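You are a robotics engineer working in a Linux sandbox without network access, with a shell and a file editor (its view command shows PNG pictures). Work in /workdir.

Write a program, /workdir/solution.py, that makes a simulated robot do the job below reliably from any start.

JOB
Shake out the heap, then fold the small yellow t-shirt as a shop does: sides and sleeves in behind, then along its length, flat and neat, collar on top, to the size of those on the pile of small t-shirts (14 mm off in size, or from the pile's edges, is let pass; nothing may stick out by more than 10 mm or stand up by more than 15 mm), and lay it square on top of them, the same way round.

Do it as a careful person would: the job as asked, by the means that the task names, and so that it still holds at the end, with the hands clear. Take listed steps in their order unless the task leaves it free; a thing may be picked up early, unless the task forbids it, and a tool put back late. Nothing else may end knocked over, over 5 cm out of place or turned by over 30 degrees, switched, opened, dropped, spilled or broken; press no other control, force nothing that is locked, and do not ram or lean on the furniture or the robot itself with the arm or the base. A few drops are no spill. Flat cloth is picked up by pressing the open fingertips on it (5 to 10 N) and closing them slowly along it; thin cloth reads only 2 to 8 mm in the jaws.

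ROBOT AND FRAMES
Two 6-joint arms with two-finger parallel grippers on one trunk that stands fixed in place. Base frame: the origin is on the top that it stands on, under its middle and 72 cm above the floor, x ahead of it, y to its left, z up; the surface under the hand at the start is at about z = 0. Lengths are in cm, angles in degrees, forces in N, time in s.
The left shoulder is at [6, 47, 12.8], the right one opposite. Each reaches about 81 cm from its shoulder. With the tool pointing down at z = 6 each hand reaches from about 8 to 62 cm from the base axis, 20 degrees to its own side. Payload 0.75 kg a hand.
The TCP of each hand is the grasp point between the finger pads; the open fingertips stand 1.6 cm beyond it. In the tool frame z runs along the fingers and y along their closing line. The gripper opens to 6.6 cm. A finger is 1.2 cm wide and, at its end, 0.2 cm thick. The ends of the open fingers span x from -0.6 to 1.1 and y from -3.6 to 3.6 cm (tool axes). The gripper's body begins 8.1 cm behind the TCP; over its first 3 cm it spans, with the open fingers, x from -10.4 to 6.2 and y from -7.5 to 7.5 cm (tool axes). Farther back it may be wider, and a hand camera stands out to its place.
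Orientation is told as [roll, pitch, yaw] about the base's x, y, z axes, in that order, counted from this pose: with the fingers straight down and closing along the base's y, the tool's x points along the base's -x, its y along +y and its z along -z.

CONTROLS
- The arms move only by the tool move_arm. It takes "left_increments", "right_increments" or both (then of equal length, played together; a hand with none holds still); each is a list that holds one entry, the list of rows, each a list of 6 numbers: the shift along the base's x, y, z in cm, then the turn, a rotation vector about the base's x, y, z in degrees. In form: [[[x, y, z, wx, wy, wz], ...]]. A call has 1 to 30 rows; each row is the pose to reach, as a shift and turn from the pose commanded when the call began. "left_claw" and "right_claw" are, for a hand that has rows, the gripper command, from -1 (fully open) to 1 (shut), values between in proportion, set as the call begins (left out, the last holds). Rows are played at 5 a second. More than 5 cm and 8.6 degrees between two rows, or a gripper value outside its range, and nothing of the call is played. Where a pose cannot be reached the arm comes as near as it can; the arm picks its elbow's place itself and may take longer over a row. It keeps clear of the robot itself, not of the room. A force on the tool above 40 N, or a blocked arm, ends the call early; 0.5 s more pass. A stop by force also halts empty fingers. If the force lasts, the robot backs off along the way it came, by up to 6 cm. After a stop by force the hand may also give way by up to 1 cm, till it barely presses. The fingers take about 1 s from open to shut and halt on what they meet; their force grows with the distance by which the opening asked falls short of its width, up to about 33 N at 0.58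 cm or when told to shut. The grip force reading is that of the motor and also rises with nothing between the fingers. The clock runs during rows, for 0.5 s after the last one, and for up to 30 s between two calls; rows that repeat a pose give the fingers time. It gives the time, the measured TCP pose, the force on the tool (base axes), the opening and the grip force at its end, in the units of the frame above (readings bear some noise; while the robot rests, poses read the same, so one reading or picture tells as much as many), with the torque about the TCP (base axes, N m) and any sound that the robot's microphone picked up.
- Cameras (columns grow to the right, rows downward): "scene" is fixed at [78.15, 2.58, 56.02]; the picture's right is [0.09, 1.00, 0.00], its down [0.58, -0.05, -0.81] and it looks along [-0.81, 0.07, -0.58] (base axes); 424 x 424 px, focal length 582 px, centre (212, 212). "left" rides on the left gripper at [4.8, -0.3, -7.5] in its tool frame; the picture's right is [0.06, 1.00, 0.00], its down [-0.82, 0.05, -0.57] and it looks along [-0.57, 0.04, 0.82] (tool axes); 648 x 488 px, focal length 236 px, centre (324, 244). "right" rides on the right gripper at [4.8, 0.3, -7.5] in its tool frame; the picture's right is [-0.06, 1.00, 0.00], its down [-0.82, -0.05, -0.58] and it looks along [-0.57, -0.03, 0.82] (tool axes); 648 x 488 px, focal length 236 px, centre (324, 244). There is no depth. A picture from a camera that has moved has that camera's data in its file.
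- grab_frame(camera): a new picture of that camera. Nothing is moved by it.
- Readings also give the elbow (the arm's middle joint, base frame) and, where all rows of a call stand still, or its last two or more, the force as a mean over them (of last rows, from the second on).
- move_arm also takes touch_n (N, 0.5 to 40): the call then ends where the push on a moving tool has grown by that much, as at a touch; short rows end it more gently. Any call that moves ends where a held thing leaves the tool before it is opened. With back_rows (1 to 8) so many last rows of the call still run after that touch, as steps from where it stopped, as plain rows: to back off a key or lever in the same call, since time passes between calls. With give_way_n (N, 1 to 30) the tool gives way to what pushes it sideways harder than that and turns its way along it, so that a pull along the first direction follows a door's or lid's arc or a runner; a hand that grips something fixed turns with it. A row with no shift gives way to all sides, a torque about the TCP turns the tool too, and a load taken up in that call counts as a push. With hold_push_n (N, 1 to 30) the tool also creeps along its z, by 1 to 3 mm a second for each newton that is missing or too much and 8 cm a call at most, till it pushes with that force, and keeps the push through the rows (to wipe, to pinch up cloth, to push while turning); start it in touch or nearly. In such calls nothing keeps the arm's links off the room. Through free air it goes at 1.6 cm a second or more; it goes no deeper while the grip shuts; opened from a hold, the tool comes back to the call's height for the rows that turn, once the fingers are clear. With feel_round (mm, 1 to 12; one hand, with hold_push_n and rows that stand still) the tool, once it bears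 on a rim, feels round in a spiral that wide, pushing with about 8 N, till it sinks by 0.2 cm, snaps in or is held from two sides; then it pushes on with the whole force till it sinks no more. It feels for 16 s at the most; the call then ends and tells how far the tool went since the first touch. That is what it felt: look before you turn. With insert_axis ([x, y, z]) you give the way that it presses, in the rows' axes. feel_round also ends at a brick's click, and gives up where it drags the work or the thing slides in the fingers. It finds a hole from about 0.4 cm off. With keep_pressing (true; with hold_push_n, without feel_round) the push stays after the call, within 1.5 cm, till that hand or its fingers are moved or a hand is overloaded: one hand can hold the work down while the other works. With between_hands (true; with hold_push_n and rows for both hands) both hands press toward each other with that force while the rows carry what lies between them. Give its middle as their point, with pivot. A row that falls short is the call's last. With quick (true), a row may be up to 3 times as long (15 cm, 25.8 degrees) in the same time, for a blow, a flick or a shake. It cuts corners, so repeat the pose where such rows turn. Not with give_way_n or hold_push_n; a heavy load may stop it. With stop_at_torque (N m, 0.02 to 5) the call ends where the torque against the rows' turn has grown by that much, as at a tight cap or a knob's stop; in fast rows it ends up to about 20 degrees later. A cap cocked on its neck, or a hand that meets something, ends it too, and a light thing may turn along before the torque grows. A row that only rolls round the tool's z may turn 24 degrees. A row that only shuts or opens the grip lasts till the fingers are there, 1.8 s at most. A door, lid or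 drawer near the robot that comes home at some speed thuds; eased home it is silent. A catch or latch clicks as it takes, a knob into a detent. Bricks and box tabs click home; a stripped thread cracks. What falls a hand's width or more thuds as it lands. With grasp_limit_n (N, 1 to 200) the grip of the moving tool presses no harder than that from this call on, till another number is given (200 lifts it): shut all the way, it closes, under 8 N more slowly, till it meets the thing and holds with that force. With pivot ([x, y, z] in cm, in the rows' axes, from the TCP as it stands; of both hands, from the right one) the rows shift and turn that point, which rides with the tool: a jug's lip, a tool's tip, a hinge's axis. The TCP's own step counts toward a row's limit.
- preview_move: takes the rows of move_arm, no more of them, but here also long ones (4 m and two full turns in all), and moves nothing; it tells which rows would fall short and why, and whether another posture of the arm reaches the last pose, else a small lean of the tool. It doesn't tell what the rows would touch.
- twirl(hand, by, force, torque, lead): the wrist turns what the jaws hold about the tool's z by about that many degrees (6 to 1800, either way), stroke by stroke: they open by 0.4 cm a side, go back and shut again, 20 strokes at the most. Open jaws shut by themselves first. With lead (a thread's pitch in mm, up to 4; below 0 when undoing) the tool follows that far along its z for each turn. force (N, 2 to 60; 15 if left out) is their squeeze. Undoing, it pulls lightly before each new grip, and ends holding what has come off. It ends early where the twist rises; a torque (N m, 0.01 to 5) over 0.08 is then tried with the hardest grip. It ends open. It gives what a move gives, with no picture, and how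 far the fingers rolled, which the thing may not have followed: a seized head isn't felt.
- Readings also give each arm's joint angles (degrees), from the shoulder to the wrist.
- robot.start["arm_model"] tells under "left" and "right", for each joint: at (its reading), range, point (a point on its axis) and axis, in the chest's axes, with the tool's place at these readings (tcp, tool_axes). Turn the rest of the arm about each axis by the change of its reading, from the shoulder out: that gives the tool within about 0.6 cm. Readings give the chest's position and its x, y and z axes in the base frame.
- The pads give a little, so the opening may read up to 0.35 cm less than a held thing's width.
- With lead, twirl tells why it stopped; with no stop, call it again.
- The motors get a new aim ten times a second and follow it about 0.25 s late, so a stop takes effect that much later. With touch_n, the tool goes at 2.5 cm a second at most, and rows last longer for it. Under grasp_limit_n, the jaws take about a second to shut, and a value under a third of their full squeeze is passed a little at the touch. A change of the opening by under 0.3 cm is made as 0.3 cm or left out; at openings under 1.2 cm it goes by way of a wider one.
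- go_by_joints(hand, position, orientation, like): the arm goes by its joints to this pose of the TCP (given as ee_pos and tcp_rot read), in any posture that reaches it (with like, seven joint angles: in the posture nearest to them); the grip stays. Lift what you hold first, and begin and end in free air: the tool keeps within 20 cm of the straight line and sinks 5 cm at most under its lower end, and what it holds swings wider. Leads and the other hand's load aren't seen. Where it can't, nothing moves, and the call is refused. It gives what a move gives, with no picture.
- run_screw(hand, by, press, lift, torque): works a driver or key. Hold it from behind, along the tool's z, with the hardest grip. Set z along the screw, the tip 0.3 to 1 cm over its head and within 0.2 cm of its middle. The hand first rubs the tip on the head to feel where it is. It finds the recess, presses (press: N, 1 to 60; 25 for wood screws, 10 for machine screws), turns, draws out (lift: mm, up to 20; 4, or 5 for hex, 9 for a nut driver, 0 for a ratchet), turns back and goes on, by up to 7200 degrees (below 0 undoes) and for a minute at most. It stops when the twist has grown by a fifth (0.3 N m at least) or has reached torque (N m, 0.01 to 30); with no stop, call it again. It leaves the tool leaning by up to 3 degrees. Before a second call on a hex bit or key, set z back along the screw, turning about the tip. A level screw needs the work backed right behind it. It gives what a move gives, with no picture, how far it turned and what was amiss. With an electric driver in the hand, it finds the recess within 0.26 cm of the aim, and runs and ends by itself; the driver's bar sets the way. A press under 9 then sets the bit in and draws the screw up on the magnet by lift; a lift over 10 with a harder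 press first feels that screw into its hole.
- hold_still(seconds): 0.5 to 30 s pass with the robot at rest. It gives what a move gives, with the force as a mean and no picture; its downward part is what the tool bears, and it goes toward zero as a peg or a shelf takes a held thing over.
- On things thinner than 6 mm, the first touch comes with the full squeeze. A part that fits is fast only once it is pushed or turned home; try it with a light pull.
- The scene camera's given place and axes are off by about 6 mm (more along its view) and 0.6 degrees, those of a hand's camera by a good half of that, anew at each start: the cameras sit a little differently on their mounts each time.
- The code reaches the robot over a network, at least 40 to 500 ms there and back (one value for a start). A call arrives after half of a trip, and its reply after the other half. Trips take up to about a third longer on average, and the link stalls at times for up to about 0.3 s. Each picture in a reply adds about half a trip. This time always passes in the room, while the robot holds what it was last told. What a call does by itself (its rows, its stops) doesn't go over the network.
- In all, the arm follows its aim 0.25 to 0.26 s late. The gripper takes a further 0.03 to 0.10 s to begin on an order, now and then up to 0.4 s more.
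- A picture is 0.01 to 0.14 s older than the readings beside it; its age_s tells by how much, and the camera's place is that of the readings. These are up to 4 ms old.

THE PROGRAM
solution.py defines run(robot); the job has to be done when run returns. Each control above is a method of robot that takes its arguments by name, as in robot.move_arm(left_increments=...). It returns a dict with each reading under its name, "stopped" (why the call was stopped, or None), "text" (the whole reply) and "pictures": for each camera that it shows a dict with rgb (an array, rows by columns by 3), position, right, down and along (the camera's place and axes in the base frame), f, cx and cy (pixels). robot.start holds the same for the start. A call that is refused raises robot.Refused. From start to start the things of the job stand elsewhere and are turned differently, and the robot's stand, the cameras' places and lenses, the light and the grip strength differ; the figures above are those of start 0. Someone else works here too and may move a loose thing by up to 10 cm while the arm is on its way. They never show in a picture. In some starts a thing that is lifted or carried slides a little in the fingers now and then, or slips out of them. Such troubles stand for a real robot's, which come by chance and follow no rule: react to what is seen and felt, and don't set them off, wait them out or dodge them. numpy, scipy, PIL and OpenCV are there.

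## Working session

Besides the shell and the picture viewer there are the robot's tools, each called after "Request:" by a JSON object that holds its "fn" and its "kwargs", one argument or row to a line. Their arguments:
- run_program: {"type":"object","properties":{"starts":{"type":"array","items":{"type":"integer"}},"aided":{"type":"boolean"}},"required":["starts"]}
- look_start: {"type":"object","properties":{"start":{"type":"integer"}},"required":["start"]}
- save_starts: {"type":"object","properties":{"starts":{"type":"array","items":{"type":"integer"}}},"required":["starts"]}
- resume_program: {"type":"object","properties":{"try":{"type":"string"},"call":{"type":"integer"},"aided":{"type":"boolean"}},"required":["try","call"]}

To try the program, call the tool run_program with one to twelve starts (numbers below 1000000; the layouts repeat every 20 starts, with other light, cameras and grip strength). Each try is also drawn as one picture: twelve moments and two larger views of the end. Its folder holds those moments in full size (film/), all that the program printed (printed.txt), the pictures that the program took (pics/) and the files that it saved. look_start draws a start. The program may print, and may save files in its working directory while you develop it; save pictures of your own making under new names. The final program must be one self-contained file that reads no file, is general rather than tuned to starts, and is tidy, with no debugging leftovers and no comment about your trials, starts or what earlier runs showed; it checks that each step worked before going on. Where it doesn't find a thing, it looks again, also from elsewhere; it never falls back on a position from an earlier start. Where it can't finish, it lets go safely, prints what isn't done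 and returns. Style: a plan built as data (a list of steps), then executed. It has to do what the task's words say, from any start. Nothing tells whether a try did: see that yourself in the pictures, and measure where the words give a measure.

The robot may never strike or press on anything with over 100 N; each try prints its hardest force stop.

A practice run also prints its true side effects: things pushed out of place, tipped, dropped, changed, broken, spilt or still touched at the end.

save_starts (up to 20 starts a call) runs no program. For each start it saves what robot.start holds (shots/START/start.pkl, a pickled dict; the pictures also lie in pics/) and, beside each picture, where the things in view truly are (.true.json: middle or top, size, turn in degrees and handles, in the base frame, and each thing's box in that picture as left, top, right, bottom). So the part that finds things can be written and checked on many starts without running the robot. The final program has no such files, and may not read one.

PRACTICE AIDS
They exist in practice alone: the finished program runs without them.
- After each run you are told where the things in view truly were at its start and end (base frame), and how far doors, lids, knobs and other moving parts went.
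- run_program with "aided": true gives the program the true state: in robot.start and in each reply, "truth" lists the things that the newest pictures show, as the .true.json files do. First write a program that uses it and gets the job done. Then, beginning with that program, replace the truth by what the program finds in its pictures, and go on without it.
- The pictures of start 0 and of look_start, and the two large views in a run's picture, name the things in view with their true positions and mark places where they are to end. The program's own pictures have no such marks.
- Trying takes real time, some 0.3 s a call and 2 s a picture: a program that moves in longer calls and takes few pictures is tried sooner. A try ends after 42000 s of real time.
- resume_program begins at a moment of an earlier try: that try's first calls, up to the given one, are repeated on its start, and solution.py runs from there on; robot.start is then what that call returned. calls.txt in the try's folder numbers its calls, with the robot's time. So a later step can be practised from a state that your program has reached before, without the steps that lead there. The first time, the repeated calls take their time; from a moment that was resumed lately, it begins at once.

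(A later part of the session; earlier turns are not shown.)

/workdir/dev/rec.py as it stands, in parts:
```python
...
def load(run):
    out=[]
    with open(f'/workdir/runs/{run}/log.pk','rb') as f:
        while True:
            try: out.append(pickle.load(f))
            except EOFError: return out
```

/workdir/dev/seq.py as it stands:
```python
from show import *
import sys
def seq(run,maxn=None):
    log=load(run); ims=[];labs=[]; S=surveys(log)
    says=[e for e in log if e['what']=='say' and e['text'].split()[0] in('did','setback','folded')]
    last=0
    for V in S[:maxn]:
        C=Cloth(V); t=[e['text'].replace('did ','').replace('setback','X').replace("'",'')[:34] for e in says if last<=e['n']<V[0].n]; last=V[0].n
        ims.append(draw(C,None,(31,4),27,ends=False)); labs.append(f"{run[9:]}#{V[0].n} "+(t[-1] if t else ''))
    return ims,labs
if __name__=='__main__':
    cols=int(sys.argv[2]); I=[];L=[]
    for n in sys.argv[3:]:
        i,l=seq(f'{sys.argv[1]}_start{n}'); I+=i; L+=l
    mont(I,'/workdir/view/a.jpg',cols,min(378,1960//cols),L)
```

Request:
{"fn": "run_program", "kwargs": {
  "starts": [0,3,4,6,15,1,12,17,2,5,9,10],
  "aided": true
}}

```text
start 0: the program ran to its end; ended at 122 s after 91 calls; force stops 3, the hardest at 56 N; side effects: none; picture: runs/009_start0/film.png
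truly, at the start (base frame, cm): small yellow t-shirt middle [35.6, 7.1, 2.1], its own corners (two of the hem, then the upper outer ends) [[42.1, -0.5, 0.2], [41.7, 4.7, 2.2], [45.3, 14.6, 0.3], [25.8, 5.3, 0.1]], the middle of its top edge [40.3, 14.9, 0.8], 26% lying open; folded white t-shirt middle [29.0, -26.8, 3.0], turned -112.0 degrees; folded pink t-shirt middle [29.2, -27.2, 1.0], turned -113.0 degrees
truly, at the end (base frame, cm): small yellow t-shirt middle [28.5, 5.9, 0.9], its own corners (two of the hem, then the upper outer ends) [[36.6, 23.5, 0.2], [15.3, 18.2, 0.2], [15.1, -8.4, 0.3], [31.9, 0.1, 0.1]], the middle of its top edge [35.4, -5.0, 0.2], 70% lying open; folded white t-shirt middle [29.0, -26.8, 3.0], turned -112.0 degrees; folded pink t-shirt middle [29.2, -27.2, 1.0], turned -113.0 degrees
truly, parts that move: lowest towel arm turns from 0 (shut) to 122 (open) degrees: 42 at the start, 42 to 42 on the way, 42 at the end; top towel arm turns from 0 (shut) to 122 (open) degrees: 12 at the start, 12 to 12 on the way, 12 at the end

start 3: the program ran to its end; ended at 127 s after 87 calls; force stops 1, the hardest at 40 N; side effects: none; picture: runs/009_start3/film.png
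truly, at the start (base frame, cm): small yellow t-shirt middle [35.6, 7.0, 2.1], its own corners (two of the hem, then the upper outer ends) [[40.4, -1.7, 0.2], [41.1, 3.5, 2.2], [46.6, 12.5, 0.3], [25.6, 7.3, 0.1]], the middle of its top edge [41.7, 13.8, 0.8], 27% lying open; folded white t-shirt middle [28.0, -32.2, 3.0], turned -97.0 degrees; folded pink t-shirt middle [28.3, -32.5, 1.0], turned -99.0 degrees; glass cloth middle [74.2, 21.5, 16.1], its own corners [[80.5, 31.3, 5.9], [66.7, 13.7, 5.7], [67.9, 12.6, 6.0], [82.0, 29.5, 6.0]], 13% lying open; lowest towel arm middle [76.5, 24.4, 26.0], turned to 42.0 degrees (shut 0.0, open 122.0)
truly, at the end (base frame, cm): small yellow t-shirt middle [21.3, -3.6, 0.8], its own corners (two of the hem, then the upper outer ends) [[15.6, -18.4, 0.2], [17.9, -4.6, 0.2], [14.6, 17.7, 0.5], [36.3, -16.3, 0.6]], the middle of its top edge [31.8, 4.9, 0.2], 64% lying open; folded white t-shirt middle [28.0, -32.2, 3.0], turned -97.0 degrees; folded pink t-shirt middle [28.3, -32.5, 1.0], turned -99.0 degrees
truly, parts that move: lowest towel arm turns from 0 (shut) to 122 (open) degrees: 42 at the start, 42 to 42 on the way, 42 at the end; top towel arm turns from 0 (shut) to 122 (open) degrees: 12 at the start, 12 to 12 on the way, 12 at the end

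start 4: the program ran to its end; ended at 136 s after 99 calls; force stops 0; side effects: none; picture: runs/009_start4/film.png
truly, at the start (base frame, cm): small yellow t-shirt middle [40.7, 2.1, 2.1], its own corners (two of the hem, then the upper outer ends) [[49.9, -1.6, 0.2], [47.2, 2.8, 2.2], [45.9, 13.3, 0.3], [32.8, -3.9, 0.1]], the middle of its top edge [41.2, 11.3, 0.8], 26% lying open; folded white t-shirt middle [27.2, -47.7, 3.0], turned -84.0 degrees; folded pink t-shirt middle [27.5, -47.9, 1.0], turned -85.0 degrees
truly, at the end (base frame, cm): small yellow t-shirt middle [24.2, -1.0, 0.9], its own corners (two of the hem, then the upper outer ends) [[11.8, 7.7, 2.9], [12.2, -14.0, 1.2], [34.9, -17.6, 1.6], [30.0, 12.5, 0.1]], the middle of its top edge [27.3, -0.1, 0.2], 67% lying open
truly, parts that move: lowest towel arm turns from 0 (shut) to 122 (open) degrees: 42 at the start, 42 to 42 on the way, 42 at the end; top towel arm turns from 0 (shut) to 122 (open) degrees: 12 at the start, 12 to 12 on the way, 12 at the end

start 6: the program ran to its end; ended at 117 s after 85 calls; force stops 2, the hardest at 49 N; side effects: none; picture: runs/009_start6/film.png
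truly, at the start (base frame, cm): small yellow t-shirt middle [35.8, 7.2, 2.1], its own corners (two of the hem, then the upper outer ends) [[45.7, 6.8, 0.2], [41.7, 10.0, 2.2], [36.9, 19.5, 0.3], [30.3, -1.1, 0.1]], the middle of its top edge [33.2, 16.0, 0.8], 26% lying open; folded white t-shirt middle [30.0, -31.6, 3.0], turned -59.0 degrees; folded pink t-shirt middle [30.4, -31.6, 1.0], turned -60.0 degrees; glass cloth middle [74.2, 21.5, 16.1], its own corners [[80.5, 31.3, 5.9], [66.7, 13.7, 5.7], [67.9, 12.6, 6.0], [82.0, 29.5, 6.0]], 13% lying open; lowest towel arm middle [76.5, 24.4, 26.0], turned to 42.0 degrees (shut 0.0, open 122.0)
truly, at the end (base frame, cm): small yellow t-shirt middle [25.4, 3.4, 0.7], its own corners (two of the hem, then the upper outer ends) [[13.0, -9.2, 2.4], [13.5, 13.9, 0.9], [34.0, 13.5, 1.9], [33.8, -7.2, 2.8]], the middle of its top edge [36.8, 4.0, 0.4], 71% lying open; folded white t-shirt middle [30.0, -31.6, 3.0], turned -59.0 degrees; folded pink t-shirt middle [30.4, -31.6, 1.0], turned -60.0 degrees
truly, parts that move: lowest towel arm turns from 0 (shut) to 122 (open) degrees: 42 at the start, 42 to 42 on the way, 42 at the end; top towel arm turns from 0 (shut) to 122 (open) degrees: 12 at the start, 12 to 12 on the way, 12 at the end

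start 15: the program ran to its end; ended at 129 s after 73 calls; force stops 0; side effects: none; picture: runs/009_start15/film.png
truly, at the start (base frame, cm): small yellow t-shirt middle [35.7, 7.2, 2.1], its own corners (two of the hem, then the upper outer ends) [[45.2, 4.1, 0.2], [42.2, 8.3, 2.2], [40.0, 18.7, 0.3], [28.3, 0.5, 0.1]], the middle of its top edge [35.6, 16.3, 0.8], 26% lying open; folded white t-shirt middle [29.2, -41.0, 3.0], turned -91.0 degrees; folded pink t-shirt middle [29.5, -41.3, 1.0], turned -92.0 degrees; top towel arm middle [71.7, 31.3, 35.0], turned to 12.0 degrees (shut 0.0, open 122.0)
truly, at the end (base frame, cm): small yellow t-shirt middle [22.7, 1.9, 0.7], its own corners (two of the hem, then the upper outer ends) [[30.9, -11.2, 0.2], [30.9, 12.9, 0.2], [15.5, 20.8, 1.4], [16.3, -17.9, 1.2]], the middle of its top edge [21.8, 2.6, 0.6], 61% lying open; folded white t-shirt middle [29.2, -41.0, 3.0], turned -91.0 degrees; folded pink t-shirt middle [29.5, -41.3, 1.0], turned -92.0 degrees
truly, parts that move: top towel arm turns from 0 (shut) to 122 (open) degrees: 12 at the start, 12 to 12 on the way, 12 at the end; lowest towel arm turns from 0 (shut) to 122 (open) degrees: 42 at the start, 42 to 42 on the way, 42 at the end

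start 1: the program ran to its end; ended at 131 s after 92 calls; force stops 0; side effects: none; picture: runs/009_start1/film.png
truly, at the start (base frame, cm): small yellow t-shirt middle [35.6, 7.6, 2.1], its own corners (two of the hem, then the upper outer ends) [[36.0, 17.5, 0.2], [32.7, 13.5, 2.2], [23.3, 8.7, 0.3], [43.9, 2.1, 0.1]], the middle of its top edge [26.8, 5.0, 0.8], 26% lying open; top towel arm middle [71.7, 31.3, 35.0], turned to 12.0 degrees (shut 0.0, open 122.0); glass cloth middle [74.2, 21.5, 16.1], its own corners [[80.5, 31.3, 5.9], [66.7, 13.7, 5.7], [67.9, 12.6, 6.0], [82.0, 29.5, 6.0]], 13% lying open; lowest towel arm middle [76.5, 24.4, 26.0], turned to 42.0 degrees (shut 0.0, open 122.0); folded white t-shirt middle [27.6, -42.1, 3.0], turned -107.0 degrees; folded pink t-shirt middle [27.8, -42.4, 1.0], turned -108.0 degrees
truly, at the end (base frame, cm): small yellow t-shirt middle [21.3, 2.6, 1.2], its own corners (two of the hem, then the upper outer ends) [[33.0, 14.0, 1.2], [14.3, 11.8, 1.9], [16.0, -10.7, 1.4], [19.5, -0.2, 0.8]], the middle of its top edge [21.2, 1.9, 0.2], 43% lying open; folded white t-shirt middle [27.6, -42.1, 3.0], turned -107.0 degrees
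truly, parts that move: top towel arm turns from 0 (shut) to 122 (open) degrees: 12 at the start, 12 to 12 on the way, 12 at the end; lowest towel arm turns from 0 (shut) to 122 (open) degrees: 42 at the start, 42 to 42 on the way, 42 at the end

start 12: the program ran to its end; ended at 122 s after 70 calls; force stops 0; side effects: none; picture: runs/009_start12/film.png
truly, at the start (base frame, cm): small yellow t-shirt middle [35.7, 7.5, 2.1], its own corners (two of the hem, then the upper outer ends) [[40.8, 16.0, 0.2], [36.0, 14.0, 2.2], [25.5, 14.3, 0.3], [40.5, -1.2, 0.1]], the middle of its top edge [26.7, 9.4, 0.8], 27% lying open; folded white t-shirt middle [29.1, -32.9, 3.0], turned -71.0 degrees; folded pink t-shirt middle [29.5, -33.1, 1.0], turned -72.0 degrees; glass cloth middle [74.2, 21.5, 16.1], its own corners [[80.5, 31.3, 5.9], [66.7, 13.7, 5.7], [67.9, 12.6, 6.0], [82.0, 29.5, 6.0]], 13% lying open; lowest towel arm middle [76.5, 24.4, 26.0], turned to 42.0 degrees (shut 0.0, open 122.0)
truly, at the end (base frame, cm): small yellow t-shirt middle [31.8, -1.7, 0.7], its own corners (two of the hem, then the upper outer ends) [[43.3, -14.2, 0.2], [45.6, 11.4, 0.1], [20.3, 9.8, 1.7], [28.6, -16.5, 0.1]], the middle of its top edge [19.5, -1.6, 0.2], 77% lying open; folded white t-shirt middle [29.1, -32.9, 3.0], turned -71.0 degrees; folded pink t-shirt middle [29.5, -33.1, 1.0], turned -72.0 degrees
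truly, parts that move: lowest towel arm turns from 0 (shut) to 122 (open) degrees: 42 at the start, 42 to 42 on the way, 42 at the end; top towel arm turns from 0 (shut) to 122 (open) degrees: 12 at the start, 12 to 12 on the way, 12 at the end

start 17: the program ran to its end; ended at 68 s after 54 calls; force stops 0; side effects: none; picture: runs/009_start17/film.png
truly, at the start (base frame, cm): small yellow t-shirt middle [35.3, 7.5, 2.1], its own corners (two of the hem, then the upper outer ends) [[27.9, 14.2, 0.2], [29.0, 9.1, 2.2], [26.7, -1.2, 0.3], [44.8, 10.5, 0.1]], the middle of its top edge [31.8, -0.9, 0.8], 27% lying open; folded white t-shirt middle [35.3, -25.9, 3.0], turned -122.0 degrees; folded pink t-shirt middle [35.4, -26.3, 1.0], turned -123.0 degrees; top towel arm middle [71.7, 31.3, 35.0], turned to 12.0 degrees (shut 0.0, open 122.0); glass cloth middle [74.2, 21.5, 16.1], its own corners [[80.5, 31.3, 5.9], [66.7, 13.7, 5.7], [67.9, 12.6, 6.0], [82.0, 29.5, 6.0]], 13% lying open
truly, at the end (base frame, cm): small yellow t-shirt middle [31.0, 10.9, 0.6], its own corners (two of the hem, then the upper outer ends) [[26.8, 25.6, 0.7], [46.4, 10.4, 0.2], [41.4, -8.1, 0.6], [22.2, 15.9, 0.1]], the middle of its top edge [21.1, 0.0, 0.2], 77% lying open; folded white t-shirt middle [35.3, -25.9, 3.0], turned -122.0 degrees; folded pink t-shirt middle [35.4, -26.3, 1.0], turned -123.0 degrees; top towel arm middle [71.7, 31.3, 35.0], turned to 12.0 degrees (shut 0.0, open 122.0)
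truly, parts that move: top towel arm turns from 0 (shut) to 122 (open) degrees: 12 at the start, 12 to 12 on the way, 12 at the end; lowest towel arm turns from 0 (shut) to 122 (open) degrees: 42 at the start, 42 to 42 on the way, 42 at the end

start 2: the program ran to its end; ended at 128 s after 74 calls; force stops 1, the hardest at 48 N; side effects: none; picture: runs/009_start2/film.png
truly, at the start (base frame, cm): small yellow t-shirt middle [35.2, 7.4, 2.1], its own corners (two of the hem, then the upper outer ends) [[25.3, 8.2, 0.2], [29.2, 4.8, 2.2], [33.6, -4.8, 0.3], [41.0, 15.5, 0.1]], the middle of its top edge [37.5, -1.5, 0.8], 26% lying open; top towel arm middle [71.7, 31.3, 35.0], turned to 12.0 degrees (shut 0.0, open 122.0); folded white t-shirt middle [33.8, -41.1, 3.0], turned -75.0 degrees; glass cloth middle [74.2, 21.5, 16.1], its own corners [[80.5, 31.3, 5.9], [66.7, 13.7, 5.7], [67.9, 12.6, 6.0], [82.0, 29.5, 6.0]], 13% lying open; folded pink t-shirt middle [34.1, -41.3, 1.0], turned -77.0 degrees; lowest towel arm middle [76.5, 24.4, 26.0], turned to 42.0 degrees (shut 0.0, open 122.0)
truly, at the end (base frame, cm): small yellow t-shirt middle [28.3, 16.3, 2.1], its own corners (two of the hem, then the upper outer ends) [[35.5, 20.8, 4.7], [24.5, 19.4, 0.2], [37.0, 5.2, 0.2], [16.7, 16.3, 1.3]], the middle of its top edge [33.8, 21.6, 3.2], 27% lying open; folded white t-shirt middle [33.8, -41.1, 3.0], turned -75.0 degrees
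truly, parts that move: top towel arm turns from 0 (shut) to 122 (open) degrees: 12 at the start, 12 to 12 on the way, 12 at the end; lowest towel arm turns from 0 (shut) to 122 (open) degrees: 42 at the start, 42 to 42 on the way, 42 at the end

start 5: the program ran to its end; ended at 136 s after 86 calls; force stops 0; side effects: none; picture: runs/009_start5/film.png
truly, at the start (base frame, cm): small yellow t-shirt middle [35.2, 7.4, 2.1], its own corners (two of the hem, then the upper outer ends) [[25.3, 8.2, 0.2], [29.2, 4.8, 2.2], [33.6, -4.8, 0.3], [41.0, 15.5, 0.1]], the middle of its top edge [37.4, -1.5, 0.8], 26% lying open; folded white t-shirt middle [28.9, -29.0, 3.0], turned -58.0 degrees; folded pink t-shirt middle [29.3, -29.1, 1.0], turned -59.0 degrees
truly, at the end (base frame, cm): small yellow t-shirt middle [30.9, 2.3, 0.7], its own corners (two of the hem, then the upper outer ends) [[27.5, 23.4, 0.2], [46.9, 9.2, 0.2], [42.6, -14.4, 0.2], [9.5, 3.2, 0.8]], the middle of its top edge [27.2, -7.2, 0.6], 84% lying open; folded white t-shirt middle [28.9, -29.0, 3.0], turned -58.0 degrees; folded pink t-shirt middle [29.3, -29.1, 1.0], turned -59.0 degrees
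truly, parts that move: lowest towel arm turns from 0 (shut) to 122 (open) degrees: 42 at the start, 42 to 42 on the way, 42 at the end

start 9: the program ran to its end; ended at 134 s after 82 calls; force stops 0; side effects: none; picture: runs/009_start9/film.png
truly, at the start (base frame, cm): small yellow t-shirt middle [35.2, 7.3, 2.1], its own corners (two of the hem, then the upper outer ends) [[25.3, 6.5, 0.2], [29.7, 3.8, 2.2], [35.7, -4.9, 0.3], [39.5, 16.3, 0.1]], the middle of its top edge [38.9, -1.0, 0.8], 27% lying open; folded white t-shirt middle [31.1, -24.8, 3.0], turned -127.0 degrees; folded pink t-shirt middle [31.2, -25.2, 1.0], turned -128.0 degrees
truly, at the end (base frame, cm): small yellow t-shirt middle [23.2, 9.8, 0.7], its own corners (two of the hem, then the upper outer ends) [[34.6, 23.4, 0.2], [34.8, -0.9, 0.1], [16.2, -11.1, 1.1], [14.9, 28.2, 1.0]], the middle of its top edge [23.9, 8.8, 0.6], 65% lying open; folded white t-shirt middle [31.1, -24.8, 3.0], turned -127.0 degrees; folded pink t-shirt middle [31.2, -25.2, 1.0], turned -128.0 degrees
truly, parts that move: lowest towel arm turns from 0 (shut) to 122 (open) degrees: 42 at the start, 42 to 42 on the way, 42 at the end; top towel arm turns from 0 (shut) to 122 (open) degrees: 12 at the start, 12 to 12 on the way, 12 at the end

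start 10: the program ran to its end; ended at 137 s after 88 calls; force stops 1, the hardest at 42 N; side effects: none; picture: runs/009_start10/film.png
truly, at the start (base frame, cm): small yellow t-shirt middle [35.4, 7.5, 2.1], its own corners (two of the hem, then the upper outer ends) [[29.2, 15.3, 0.2], [29.4, 10.1, 2.2], [25.4, 0.4, 0.3], [45.2, 8.9, 0.1]], the middle of its top edge [30.5, -0.2, 0.8], 27% lying open; folded white t-shirt middle [36.2, -32.7, 3.0], turned -53.0 degrees; folded pink t-shirt middle [36.6, -32.8, 1.0], turned -55.0 degrees
truly, at the end (base frame, cm): small yellow t-shirt middle [23.7, 1.0, 0.6], its own corners (two of the hem, then the upper outer ends) [[14.4, -12.1, 0.7], [14.4, 12.8, 0.6], [30.6, 21.1, 0.3], [30.0, -18.3, 0.4]], the middle of its top edge [38.3, 1.1, 0.2], 77% lying open; folded white t-shirt middle [36.2, -32.7, 3.0], turned -53.0 degrees; folded pink t-shirt middle [36.6, -32.8, 1.0], turned -55.0 degrees; top towel arm middle [71.7, 31.3, 35.0], turned to 12.0 degrees (shut 0.0, open 122.0)
truly, parts that move: lowest towel arm turns from 0 (shut) to 122 (open) degrees: 42 at the start, 42 to 42 on the way, 42 at the end; top towel arm turns from 0 (shut) to 122 (open) degrees: 12 at the start, 12 to 12 on the way, 12 at the end
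```

```bash
cd /workdir; for n in 0 3 4 6 15 1 12 17 2 5 9 10; do echo "== $n"; grep '>>' runs/009_start$n/trace.txt | grep 'variant\|did\|setback\|state' | cut -c6-130 | sed 's/True/T/g;s/False/F/g'; done
```

```text
== 0
variant S mid 30 7.3 pin 24
state 0.26 F T 0.0 0.0 [20.   2.6] [T, F, T, T]
did (2, 3)
state 0.57 T F 0.0 0.79 [18.3 20. ] [F, T, T, T]
setback [(1, 2)] the cloth is not in the fingers
state 0.65 T F 0.0 0.82 [20.2 19.5] [F, T, T, T]
did (2, 3)
state 0.61 T F 0.0 0.45 [19.9 19. ] [F, T, T, T]
did (1, 2)
state 0.63 T F 0.0 0.19 [ 7.6 18.8] [T, T, T, F]
setback ['hem'] the hands cannot get at the cloth there
state 0.63 T F 0.0 0.2 [ 7.6 18.9] [T, T, T, F]
setback ['hem'] the hands cannot get at the cloth there
state 0.63 T F 0.0 0.2 [ 7.6 18.9] [T, T, T, F]
setback ['hem'] the hands cannot get at the cloth there
state 0.63 T F 0.0 0.2 [ 7.6 19. ] [F, T, T, F]
did (1, 2)
== 3
variant S top 0 7.3 press 24
state 0.25 F T 0.0 0.0 [20.   2.6] [T, F, T, T]
did (2, 3)
state 0.5 F F 0.0 0.79 [18.1 19.8] [F, F, T, T]
did any
state 0.54 F F 0.0 0.62 [19. 18.] [F, T, T, T]
did (2, 3)
state 0.64 T F 0.0 0.31 [18.8 18.8] [F, T, T, T]
did (1, 2)
state 0.6 T T 0.06 0.0 [21.1 13.3] [T, F, T, F]
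did (0, 2)
== 4
variant U mid 30 7.3 pin 0
state 0.25 F T 0.0 0.0 [19.9  2.5] [T, F, T, T]
did (2, 3)
state 0.54 F F 0.0 0.62 [18.4 18.2] [F, T, T, T]
setback [(1, 2)] stopped in row 5 (left hand): the arm was blocked; the commanded pose is now the measured one
state 0.54 F F 0.0 0.61 [18.4 18.3] [F, T, T, T]
did (2, 3)
state 0.61 T F 0.0 0.72 [18.2 19.2] [F, T, T, T]
did (1, 2)
state 0.62 T T 0.0 0.11 [15.   8.5] [T, T, T, F]
did hem
state 0.77 T T 0.0 0.46 [17.1 14. ] [T, T, T, F]
setback ['hem'] stopped in row 3 (left hand): the held thing left the tool; the commanded pose is now the measured one
state 0.68 T T 0.0 0.06 [17.2 13.2] [T, T, T, F]
did hem
== 6
variant H mid 30 6.3 mid 18
state 0.25 F T 0.0 0.0 [19.8  2.3] [T, F, T, T]
did (2, 3)
state 0.41 F F 0.0 0.01 [12.4 12.3] [F, T, T, T]
did (1, 2)
state 0.63 F F 0.05 0.0 [ 3.3 19.7] [F, T, T, F]
did any
state 0.65 T T 0.9 0.0 [19.5 18.3] [T, F, T, T]
did (2, 3)
state 0.63 F F 0.0 0.54 [17.6 20.7] [T, T, T, T]
did hem
== 15
variant S end 30 6.6 pin 0
state 0.25 F T 0.0 0.0 [19.7  2.6] [T, F, T, T]
did (2, 3)
state 0.63 T F 0.0 0.67 [19.6 18. ] [F, T, T, T]
did (1, 2)
state 0.61 T T 0.18 0.0 [20.   8.2] [T, F, T, F]
did (0, 2)
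state 0.52 F T 0.89 0.0 [18.2 21. ] [T, F, T, T]
did (2, 3)
== 1
variant F end 30 6.6 pin 24
state 0.25 F F 0.1 0.0 [19.7  1.9] [T, F, T, T]
did (2, 3)
state 0.52 F T 0.0 0.68 [17.5 18.5] [F, T, T, T]
did (1, 2)
state 0.44 F F 0.0 0.47 [12.   8.2] [T, F, T, F]
did (0, 2)
state 0.6 T F 0.84 0.0 [20.4 18.2] [T, F, T, T]
did (2, 3)
state 0.53 F T 0.0 0.62 [17.9 19.9] [F, T, T, T]
did (1, 2)
== 12
variant U top 0 7.3 press 24
state 0.24 F F 0.07 0.0 [19.7  1.6] [T, F, T, T]
did (2, 3)
state 0.54 F F 0.0 0.71 [18.3 19.4] [F, F, T, T]
did any
state 0.66 T F 0.0 0.75 [18.9 18.9] [F, T, T, T]
did (2, 3)
state 0.71 T F 0.0 0.78 [19.2 19.3] [T, T, T, T]
did hem
== 17
variant S mid 30 6.6 pin 0
state 0.24 F T 0.0 0.0 [20.1  2.1] [T, F, T, T]
did (2, 3)
state 0.47 F T 0.0 0.53 [16.8 19.4] [T, T, T, T]
did hem
state 0.77 T T 0.93 0.0 [21.3 16.4] [T, T, T, F]
setback ['hem'] the hands cannot get at the cloth there
state 0.77 T T 0.94 0.0 [21.2 16.4] [T, T, T, F]
setback ['hem'] the hands cannot get at the cloth there
state 0.77 T T 0.92 0.0 [21.2 16.4] [T, T, T, F]
setback ['hem'] the hands cannot get at the cloth there
state 0.77 T T 0.93 0.0 [21.2 16.4] [T, T, T, F]
setback ['hem'] the hands cannot get at the cloth there
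state 0.78 T T 0.93 0.0 [21.2 16.4] [T, T, T, F]
setback ['hem'] the hands cannot get at the cloth there
== 2
variant H top 0 6.3 mid 18
state 0.24 F F 0.0 0.0 [19.7  3.6] [T, F, T, T]
did (2, 3)
state 0.47 F T 0.0 0.69 [17.7 19.4] [F, T, T, T]
did (1, 2)
state 0.49 F T 0.0 0.37 [16.   9.6] [T, F, T, F]
did (0, 2)
state 0.59 T F 0.85 0.0 [19.1 17.6] [T, F, T, T]
did (2, 3)
== 5
variant S mid 0 7.3 pin 0
state 0.26 F T 0.0 0.0 [19.9  2.4] [T, F, T, T]
did (2, 3)
state 0.52 F F 0.41 0.0 [17.8 20.1] [F, T, T, T]
did (1, 2)
state 0.63 F T 0.0 0.0 [13.2 19.7] [T, F, T, F]
did (0, 2)
state 0.59 T F 0.77 0.0 [19.4 18.1] [T, F, T, T]
did (2, 3)
state 0.64 T T 0.0 0.34 [19.7 18.2] [T, T, T, T]
did hem
== 9
variant U end 30 6.6 pin 24
state 0.26 F T 0.0 0.0 [19.9  2.4] [T, T, T, T]
did (2, 3)
state 0.51 F T 0.0 0.37 [18.3 19.7] [T, T, T, T]
did hem
state 0.7 T F 0.91 0.0 [14.9 20.8] [T, T, T, F]
did hem
state 0.67 T F 0.14 0.0 [13.7 20.6] [F, T, T, T]
did (2, 3)
state 0.55 F T 0.0 0.74 [19.5 19.3] [F, F, T, T]
did any
== 10
variant F top 30 7.3 press 24
state 0.16 F F 0.0 0.0 [ 3.3 10.4] [T, T, F, T]
did (0, 3)
state 0.3 F F 0.0 0.57 [10.8 12.8] [F, T, T, T]
did (2, 3)
state 0.56 F T 0.73 0.0 [19.9 17.5] [F, F, T, F]
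did any
state 0.55 F F 0.0 0.78 [17.2 19.8] [T, F, T, T]
did (2, 3)
state 0.6 T F 0.0 0.81 [18.9 19.3] [T, T, T, T]
did hem
```

```bash
cd /workdir/dev; OMP_NUM_THREADS=1 python3 seq.py 009 7 0 3 4 6 15 1
```

```text
(no output)
```

View /workdir/view/a.jpg

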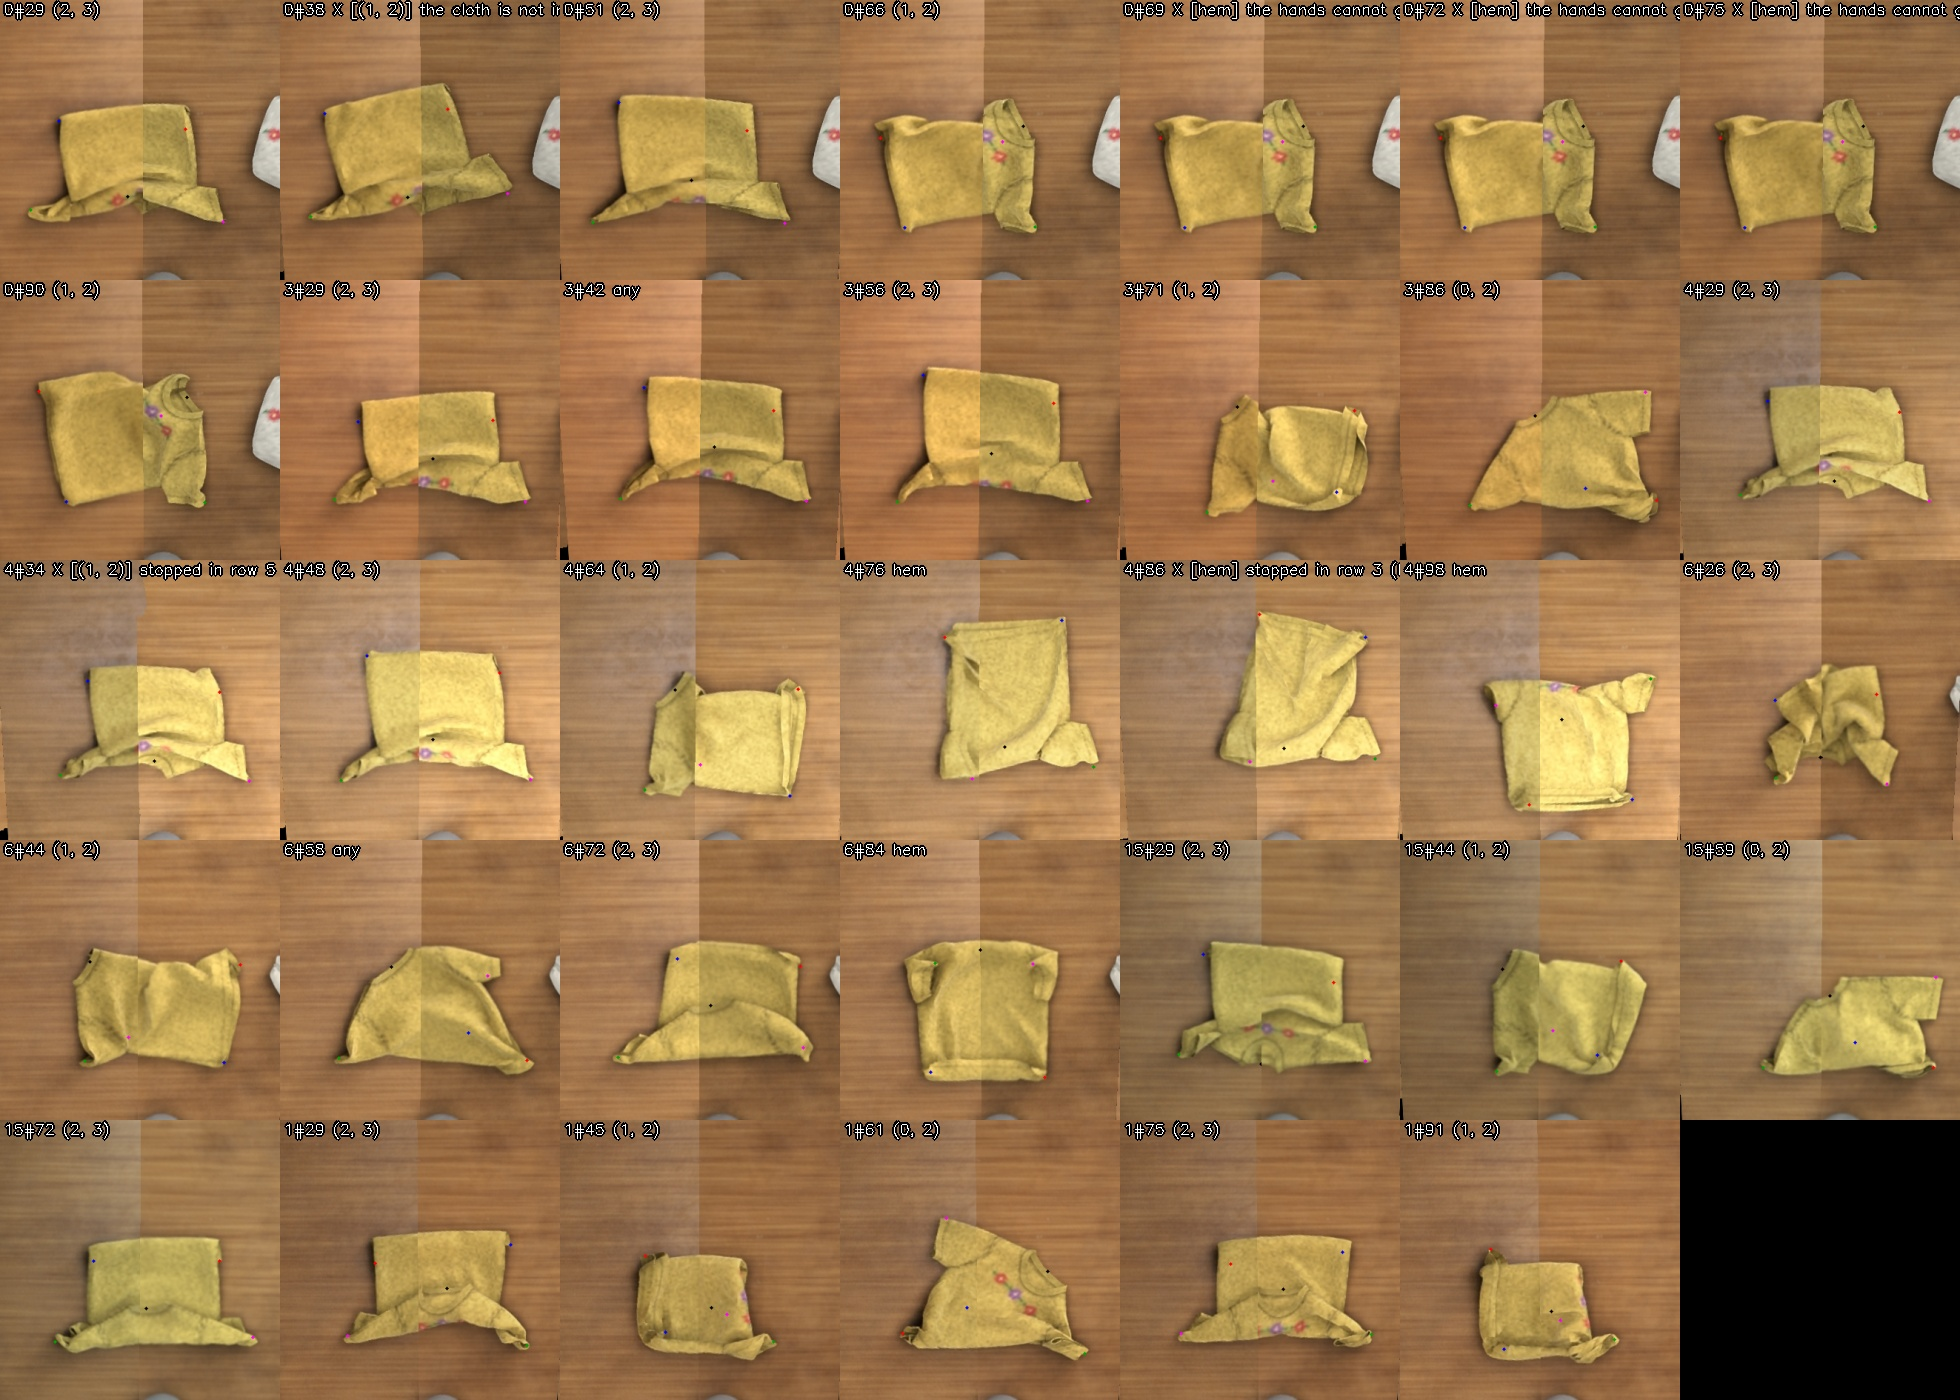

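```bash
cd /workdir; for n in 0 3 4 6 2 10; do echo "== $n"; grep -B4 '!! stopped' runs/009_start$n/trace.txt | grep -v shirt | cut -c1-210; done
```

```text
== 0
  >> aim left [16.6 24.5  0. ] [ 0.  -0.6  0. ] 0.16
#34 fling/take {} t=47.0 real=730
      left 3 [16.44, 24.79, 1.52] [1.4, 0.9, -85.2] F [0.3, 0.9, 2.4] gap 3.49 0.0
      right 3 [34.9, 16.64, 1.84] [2.1, -37.9, 55.1] F [-1.6, -4.4, 0.3] gap 3.49 0.0
      !! stopped in row 3 (left hand): the force on the tool passed its limit at 56 N (the readings are from after the stop); the commanded pose is now the measured one ['stops so far: 1, the hardest at 56 N', 
--
  >> aim right [ 22.7 -12.3   0. ] [0.1 0.2 0. ] 0.09
#43 fling/take {} t=61.0 real=960
      left 3 [16.47, 24.41, 1.54] [1.4, 0.6, -91.7] F [-0.3, -1.3, -3.0] gap 3.49 0.1
      right 3 [22.0, -13.38, 1.95] [4.3, 2.4, 75.6] F [-2.8, -3.3, -0.7] gap 3.49 0.0
      !! stopped in row 3 (right hand): the force on the tool passed its limit at 40 N (the readings are from after the stop); the commanded pose is now the measured one ['stops so far: 2, the hardest at 56 N',
--
  >> aim right [16.2 23.7  0. ] [0.  0.1 0. ] 0.76
#56 fling/take {} t=78.9 real=1380
      left 3 [37.63, 18.53, 1.86] [-0.8, 1.7, -141.9] F [0.2, -0.8, -2.0] gap 3.49 0.6
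      right 3 [17.48, 21.76, 2.26] [4.7, -38.8, 95.2] F [-4.4, -14.9, -0.1] gap 3.49 0.0
      !! stopped in row 3 (right hand): the force on the tool passed its limit at 40 N (the readings are from after the stop); the commanded pose is now the measured one ['stops so far: 3, the hardest at 56 N',
== 3
  >> aim right [ 16.2 -16.8   0. ] [0.3 0.4 0. ] 0.13
#34 fling/take {} t=48.9 real=713
      left 3 [16.06, 20.38, 1.78] [0.5, 2.6, -63.8] F [-1.4, 5.2, 0.1] gap 3.45 0.1
      right 3 [15.93, -16.88, 1.58] [0.3, 0.4, 64.9] F [-1.7, -2.8, 0.7] gap 3.48 0.4
      !! stopped in row 3 (right hand): the force on the tool passed its limit at 40 N (the readings are from after the stop); the commanded pose is now the measured one ['stops so far: 1, the hardest at 40 N',
== 4
  >> state 0.54 False False 0.0 0.62 [18.4 18.2] [False, True, True, True]
#31 fling/take/go {'quick': True, 'left_claw': -0.06060606060606055, 'right_claw': -0.06060606060606055} t=41.1 real=611
      left 7 [20.52, 23.06, 21.23] [1.8, -9.3, -69.0] F [0.1, 1.4, -6.4] gap 3.5 0.0
      right 7 [30.97, -0.48, 14.34] [2.0, -16.4, 63.7] F [-2.5, 0.3, 1.3] gap 3.48 0.1
      !! stopped in row 5 (left hand): the arm was blocked; the commanded pose is now the measured one ['stops so far: 1', 'stopped in row 5 (left hand): the arm was blocked; the commanded pose is now the measu
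--
#83 fling/carry/go {'quick': True} t=110.4 real=2117
      left 7 [38.79, 9.79, 15.58] [-1.7, 4.5, -102.3] F [1.4, -0.6, 0.8] gap 0.0 19.8
      right 7 [40.45, -11.88, 15.72] [-3.6, 3.9, -32.9] F [0.6, 0.9, 0.4] gap 0.3 32.7
      !! stopped in row 3 (left hand): the held thing left the tool; the commanded pose is now the measured one ['stops so far: 1', 'stopped in row 3 (left hand): the held thing left the tool; the commanded pos
== 6
#17 fling/take {'hold_push_n': 7.0, 'left_claw': 1.0, 'right_claw': 1.0} t=19.8 real=159
      left 3 [35.66, 18.95, 1.72] [1.4, -8.7, -99.7] F [-1.2, 0.7, -1.0] gap 0.28 22.6
      right 3 [31.7, -1.22, 1.56] [-2.7, -9.4, 53.6] F [3.3, 3.9, 1.4] gap 0.3 23.7
      !! stopped in row 1 (left hand): the force on the tool passed its limit at 41 N (the readings are from after the stop); the commanded pose is now the measured one ['stops so far: 1, the hardest at 41 N', 
--
  >> aim left [15.8 11.8  0. ] [ 0.1 -0.4  0. ] 0.29
#31 fling/take {} t=36.6 real=491
      left 3 [14.39, 11.47, 2.28] [0.0, -32.1, -37.0] F [1.5, 3.3, 0.1] gap 3.48 0.0
      right 3 [30.59, 10.69, 1.64] [-1.6, -18.9, 77.8] F [-2.1, -1.6, -1.6] gap 3.5 0.0
      !! stopped in row 3 (left hand): the force on the tool passed its limit at 49 N (the readings are from after the stop); the commanded pose is now the measured one ['stops so far: 2, the hardest at 49 N', 
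== 2
#65 fling/take {'hold_push_n': 7.0, 'right_claw': 1.0, 'left_claw': 1.0} t=113.2 real=2476
      left 3 [34.69, 10.52, 1.99] [-1.0, -2.4, -63.1] F [1.5, 0.1, 2.8] gap 0.64 6.5
      right 3 [15.15, -16.39, 1.59] [-0.9, -2.3, 114.4] F [2.0, 0.9, 0.0] gap 3.1 0.2
      !! stopped in row 1 (right hand): the force on the tool passed its limit at 48 N (the readings are from after the stop); the commanded pose is now the measured one ['stops so far: 1, the hardest at 48 N',
== 10
#17 fling/take {'hold_push_n': 7.0, 'left_claw': 1.0, 'right_claw': 1.0} t=23.6 real=229
      left 3 [28.23, 16.75, 1.82] [-1.0, -19.7, -11.6] F [1.8, -3.2, 0.3] gap 2.73 1.3
      right 3 [43.37, 10.56, 2.51] [3.4, -32.7, 35.3] F [-4.7, -7.0, 0.0] gap 0.66 2.1
      !! stopped in row 1 (left hand): the force on the tool passed its limit at 42 N (the readings are from after the stop); the commanded pose is now the measured one ['stops so far: 1, the hardest at 42 N', 
```

```bash
cd /workdir/dev; OMP_NUM_THREADS=1 python3 seq.py 009 7 12 17 2 5 9 10; python3 - <<'EOF'
from rec import load
import numpy as np
for n in (0,3,4,6,15,1,12,17,2,5,9,10):
    L=[e for e in load(f'009_start{n}') if e['what']=='move_arm']; s=''
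    for a,b in zip(L,L[1:]):
        if 'hold_push_n' in b['args']:
            s+=f" [{b['reply']['t']-a['reply']['t']:.1f}s"
            for h in('left','right'): s+=f" F{a['reply'][h+'_ft_force'][2]:.0f}>{b['reply'][h+'_ft_force'][2]:.0f} g{b['reply'][h+'_finger_gap']:.2f}"
            s+=']'
    print(n,s)
EOF
```

```text
0  [5.9s F12>11 g0.29 F14>11 g0.32] [4.6s F2>0 g0.22 F0>10 g0.00] [2.5s F-3>1 g0.29 F-1>5 g0.29] [3.3s F-2>9 g0.43 F-0>9 g0.36] [2.5s F16>6 g0.18 F20>10 g0.25]
3  [6.1s F11>10 g0.37 F14>11 g0.30] [2.3s F0>0 g0.24 F1>3 g0.22] [2.3s F25>2 g0.24 F18>6 g0.24] [2.5s F35>1 g0.19 F9>10 g0.37] [6.1s F23>8 g0.23 F14>10 g0.62]
4  [6.0s F15>11 g0.33 F15>11 g0.38] [2.2s F28>1 g0.28 F23>10 g0.30] [2.2s F20>-0 g0.28 F9>10 g0.35] [2.4s F6>10 g0.30 F19>11 g0.28] [6.0s F15>11 g0.70 F15>11 g0.30] [6.0s F14>11 g0.33 F13>9 g0.47]
6  [0.9s F22>-1 g0.28 F14>1 g0.30] [3.2s F0>2 g0.26 F-2>9 g0.20] [6.0s F26>12 g0.26 F12>9 g0.70] [6.0s F28>1 g0.26 F14>11 g0.52] [6.0s F14>10 g0.64 F11>11 g0.22]
15  [2.8s F19>11 g0.31 F18>11 g0.34] [2.7s F34>1 g0.31 F9>10 g0.41] [6.3s F19>11 g0.24 F20>10 g0.41] [2.8s F20>4 g0.27 F19>9 g0.31]
1  [6.1s F8>11 g0.38 F15>10 g0.26] [2.4s F9>10 g0.41 F31>4 g0.20] [6.1s F21>11 g0.46 F20>14 g0.26] [2.3s F17>11 g0.35 F26>4 g0.26] [2.3s F9>11 g0.41 F35>6 g0.35]
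12  [1.9s F15>10 g0.29 F14>12 g0.32] [2.7s F33>0 g0.26 F23>2 g0.26] [2.7s F22>10 g0.32 F26>6 g0.29] [6.4s F17>11 g0.64 F14>10 g0.51]
17  [6.0s F15>9 g0.40 F14>11 g0.22] [6.1s F20>10 g0.67 F15>10 g0.81]
2  [6.2s F19>9 g0.35 F15>12 g0.35] [6.3s F12>11 g0.69 F33>7 g0.23] [6.5s F21>10 g0.62 F17>12 g0.25] [1.1s F18>3 g0.64 F37>0 g3.10]
5  [1.7s F17>9 g0.32 F15>8 g0.26] [2.3s F9>8 g0.55 F26>4 g0.26] [6.1s F16>10 g0.46 F17>9 g0.23] [6.1s F16>9 g0.67 F20>14 g0.29] [6.1s F16>11 g0.38 F9>10 g0.61]
9  [6.2s F15>11 g0.39 F12>11 g0.30] [1.9s F20>10 g0.54 F18>9 g0.45] [6.2s F29>11 g0.39 F18>11 g0.75] [6.2s F20>10 g0.39 F16>10 g0.30] [2.4s F30>11 g0.39 F20>10 g0.30]
10  [1.1s F34>0 g2.73 F8>0 g0.66] [1.8s F12>11 g0.40 F24>9 g0.37] [6.3s F18>11 g0.40 F21>14 g0.20] [2.7s F37>4 g0.26 F21>11 g0.26] [6.2s F19>10 g0.66 F14>11 g0.53]
```

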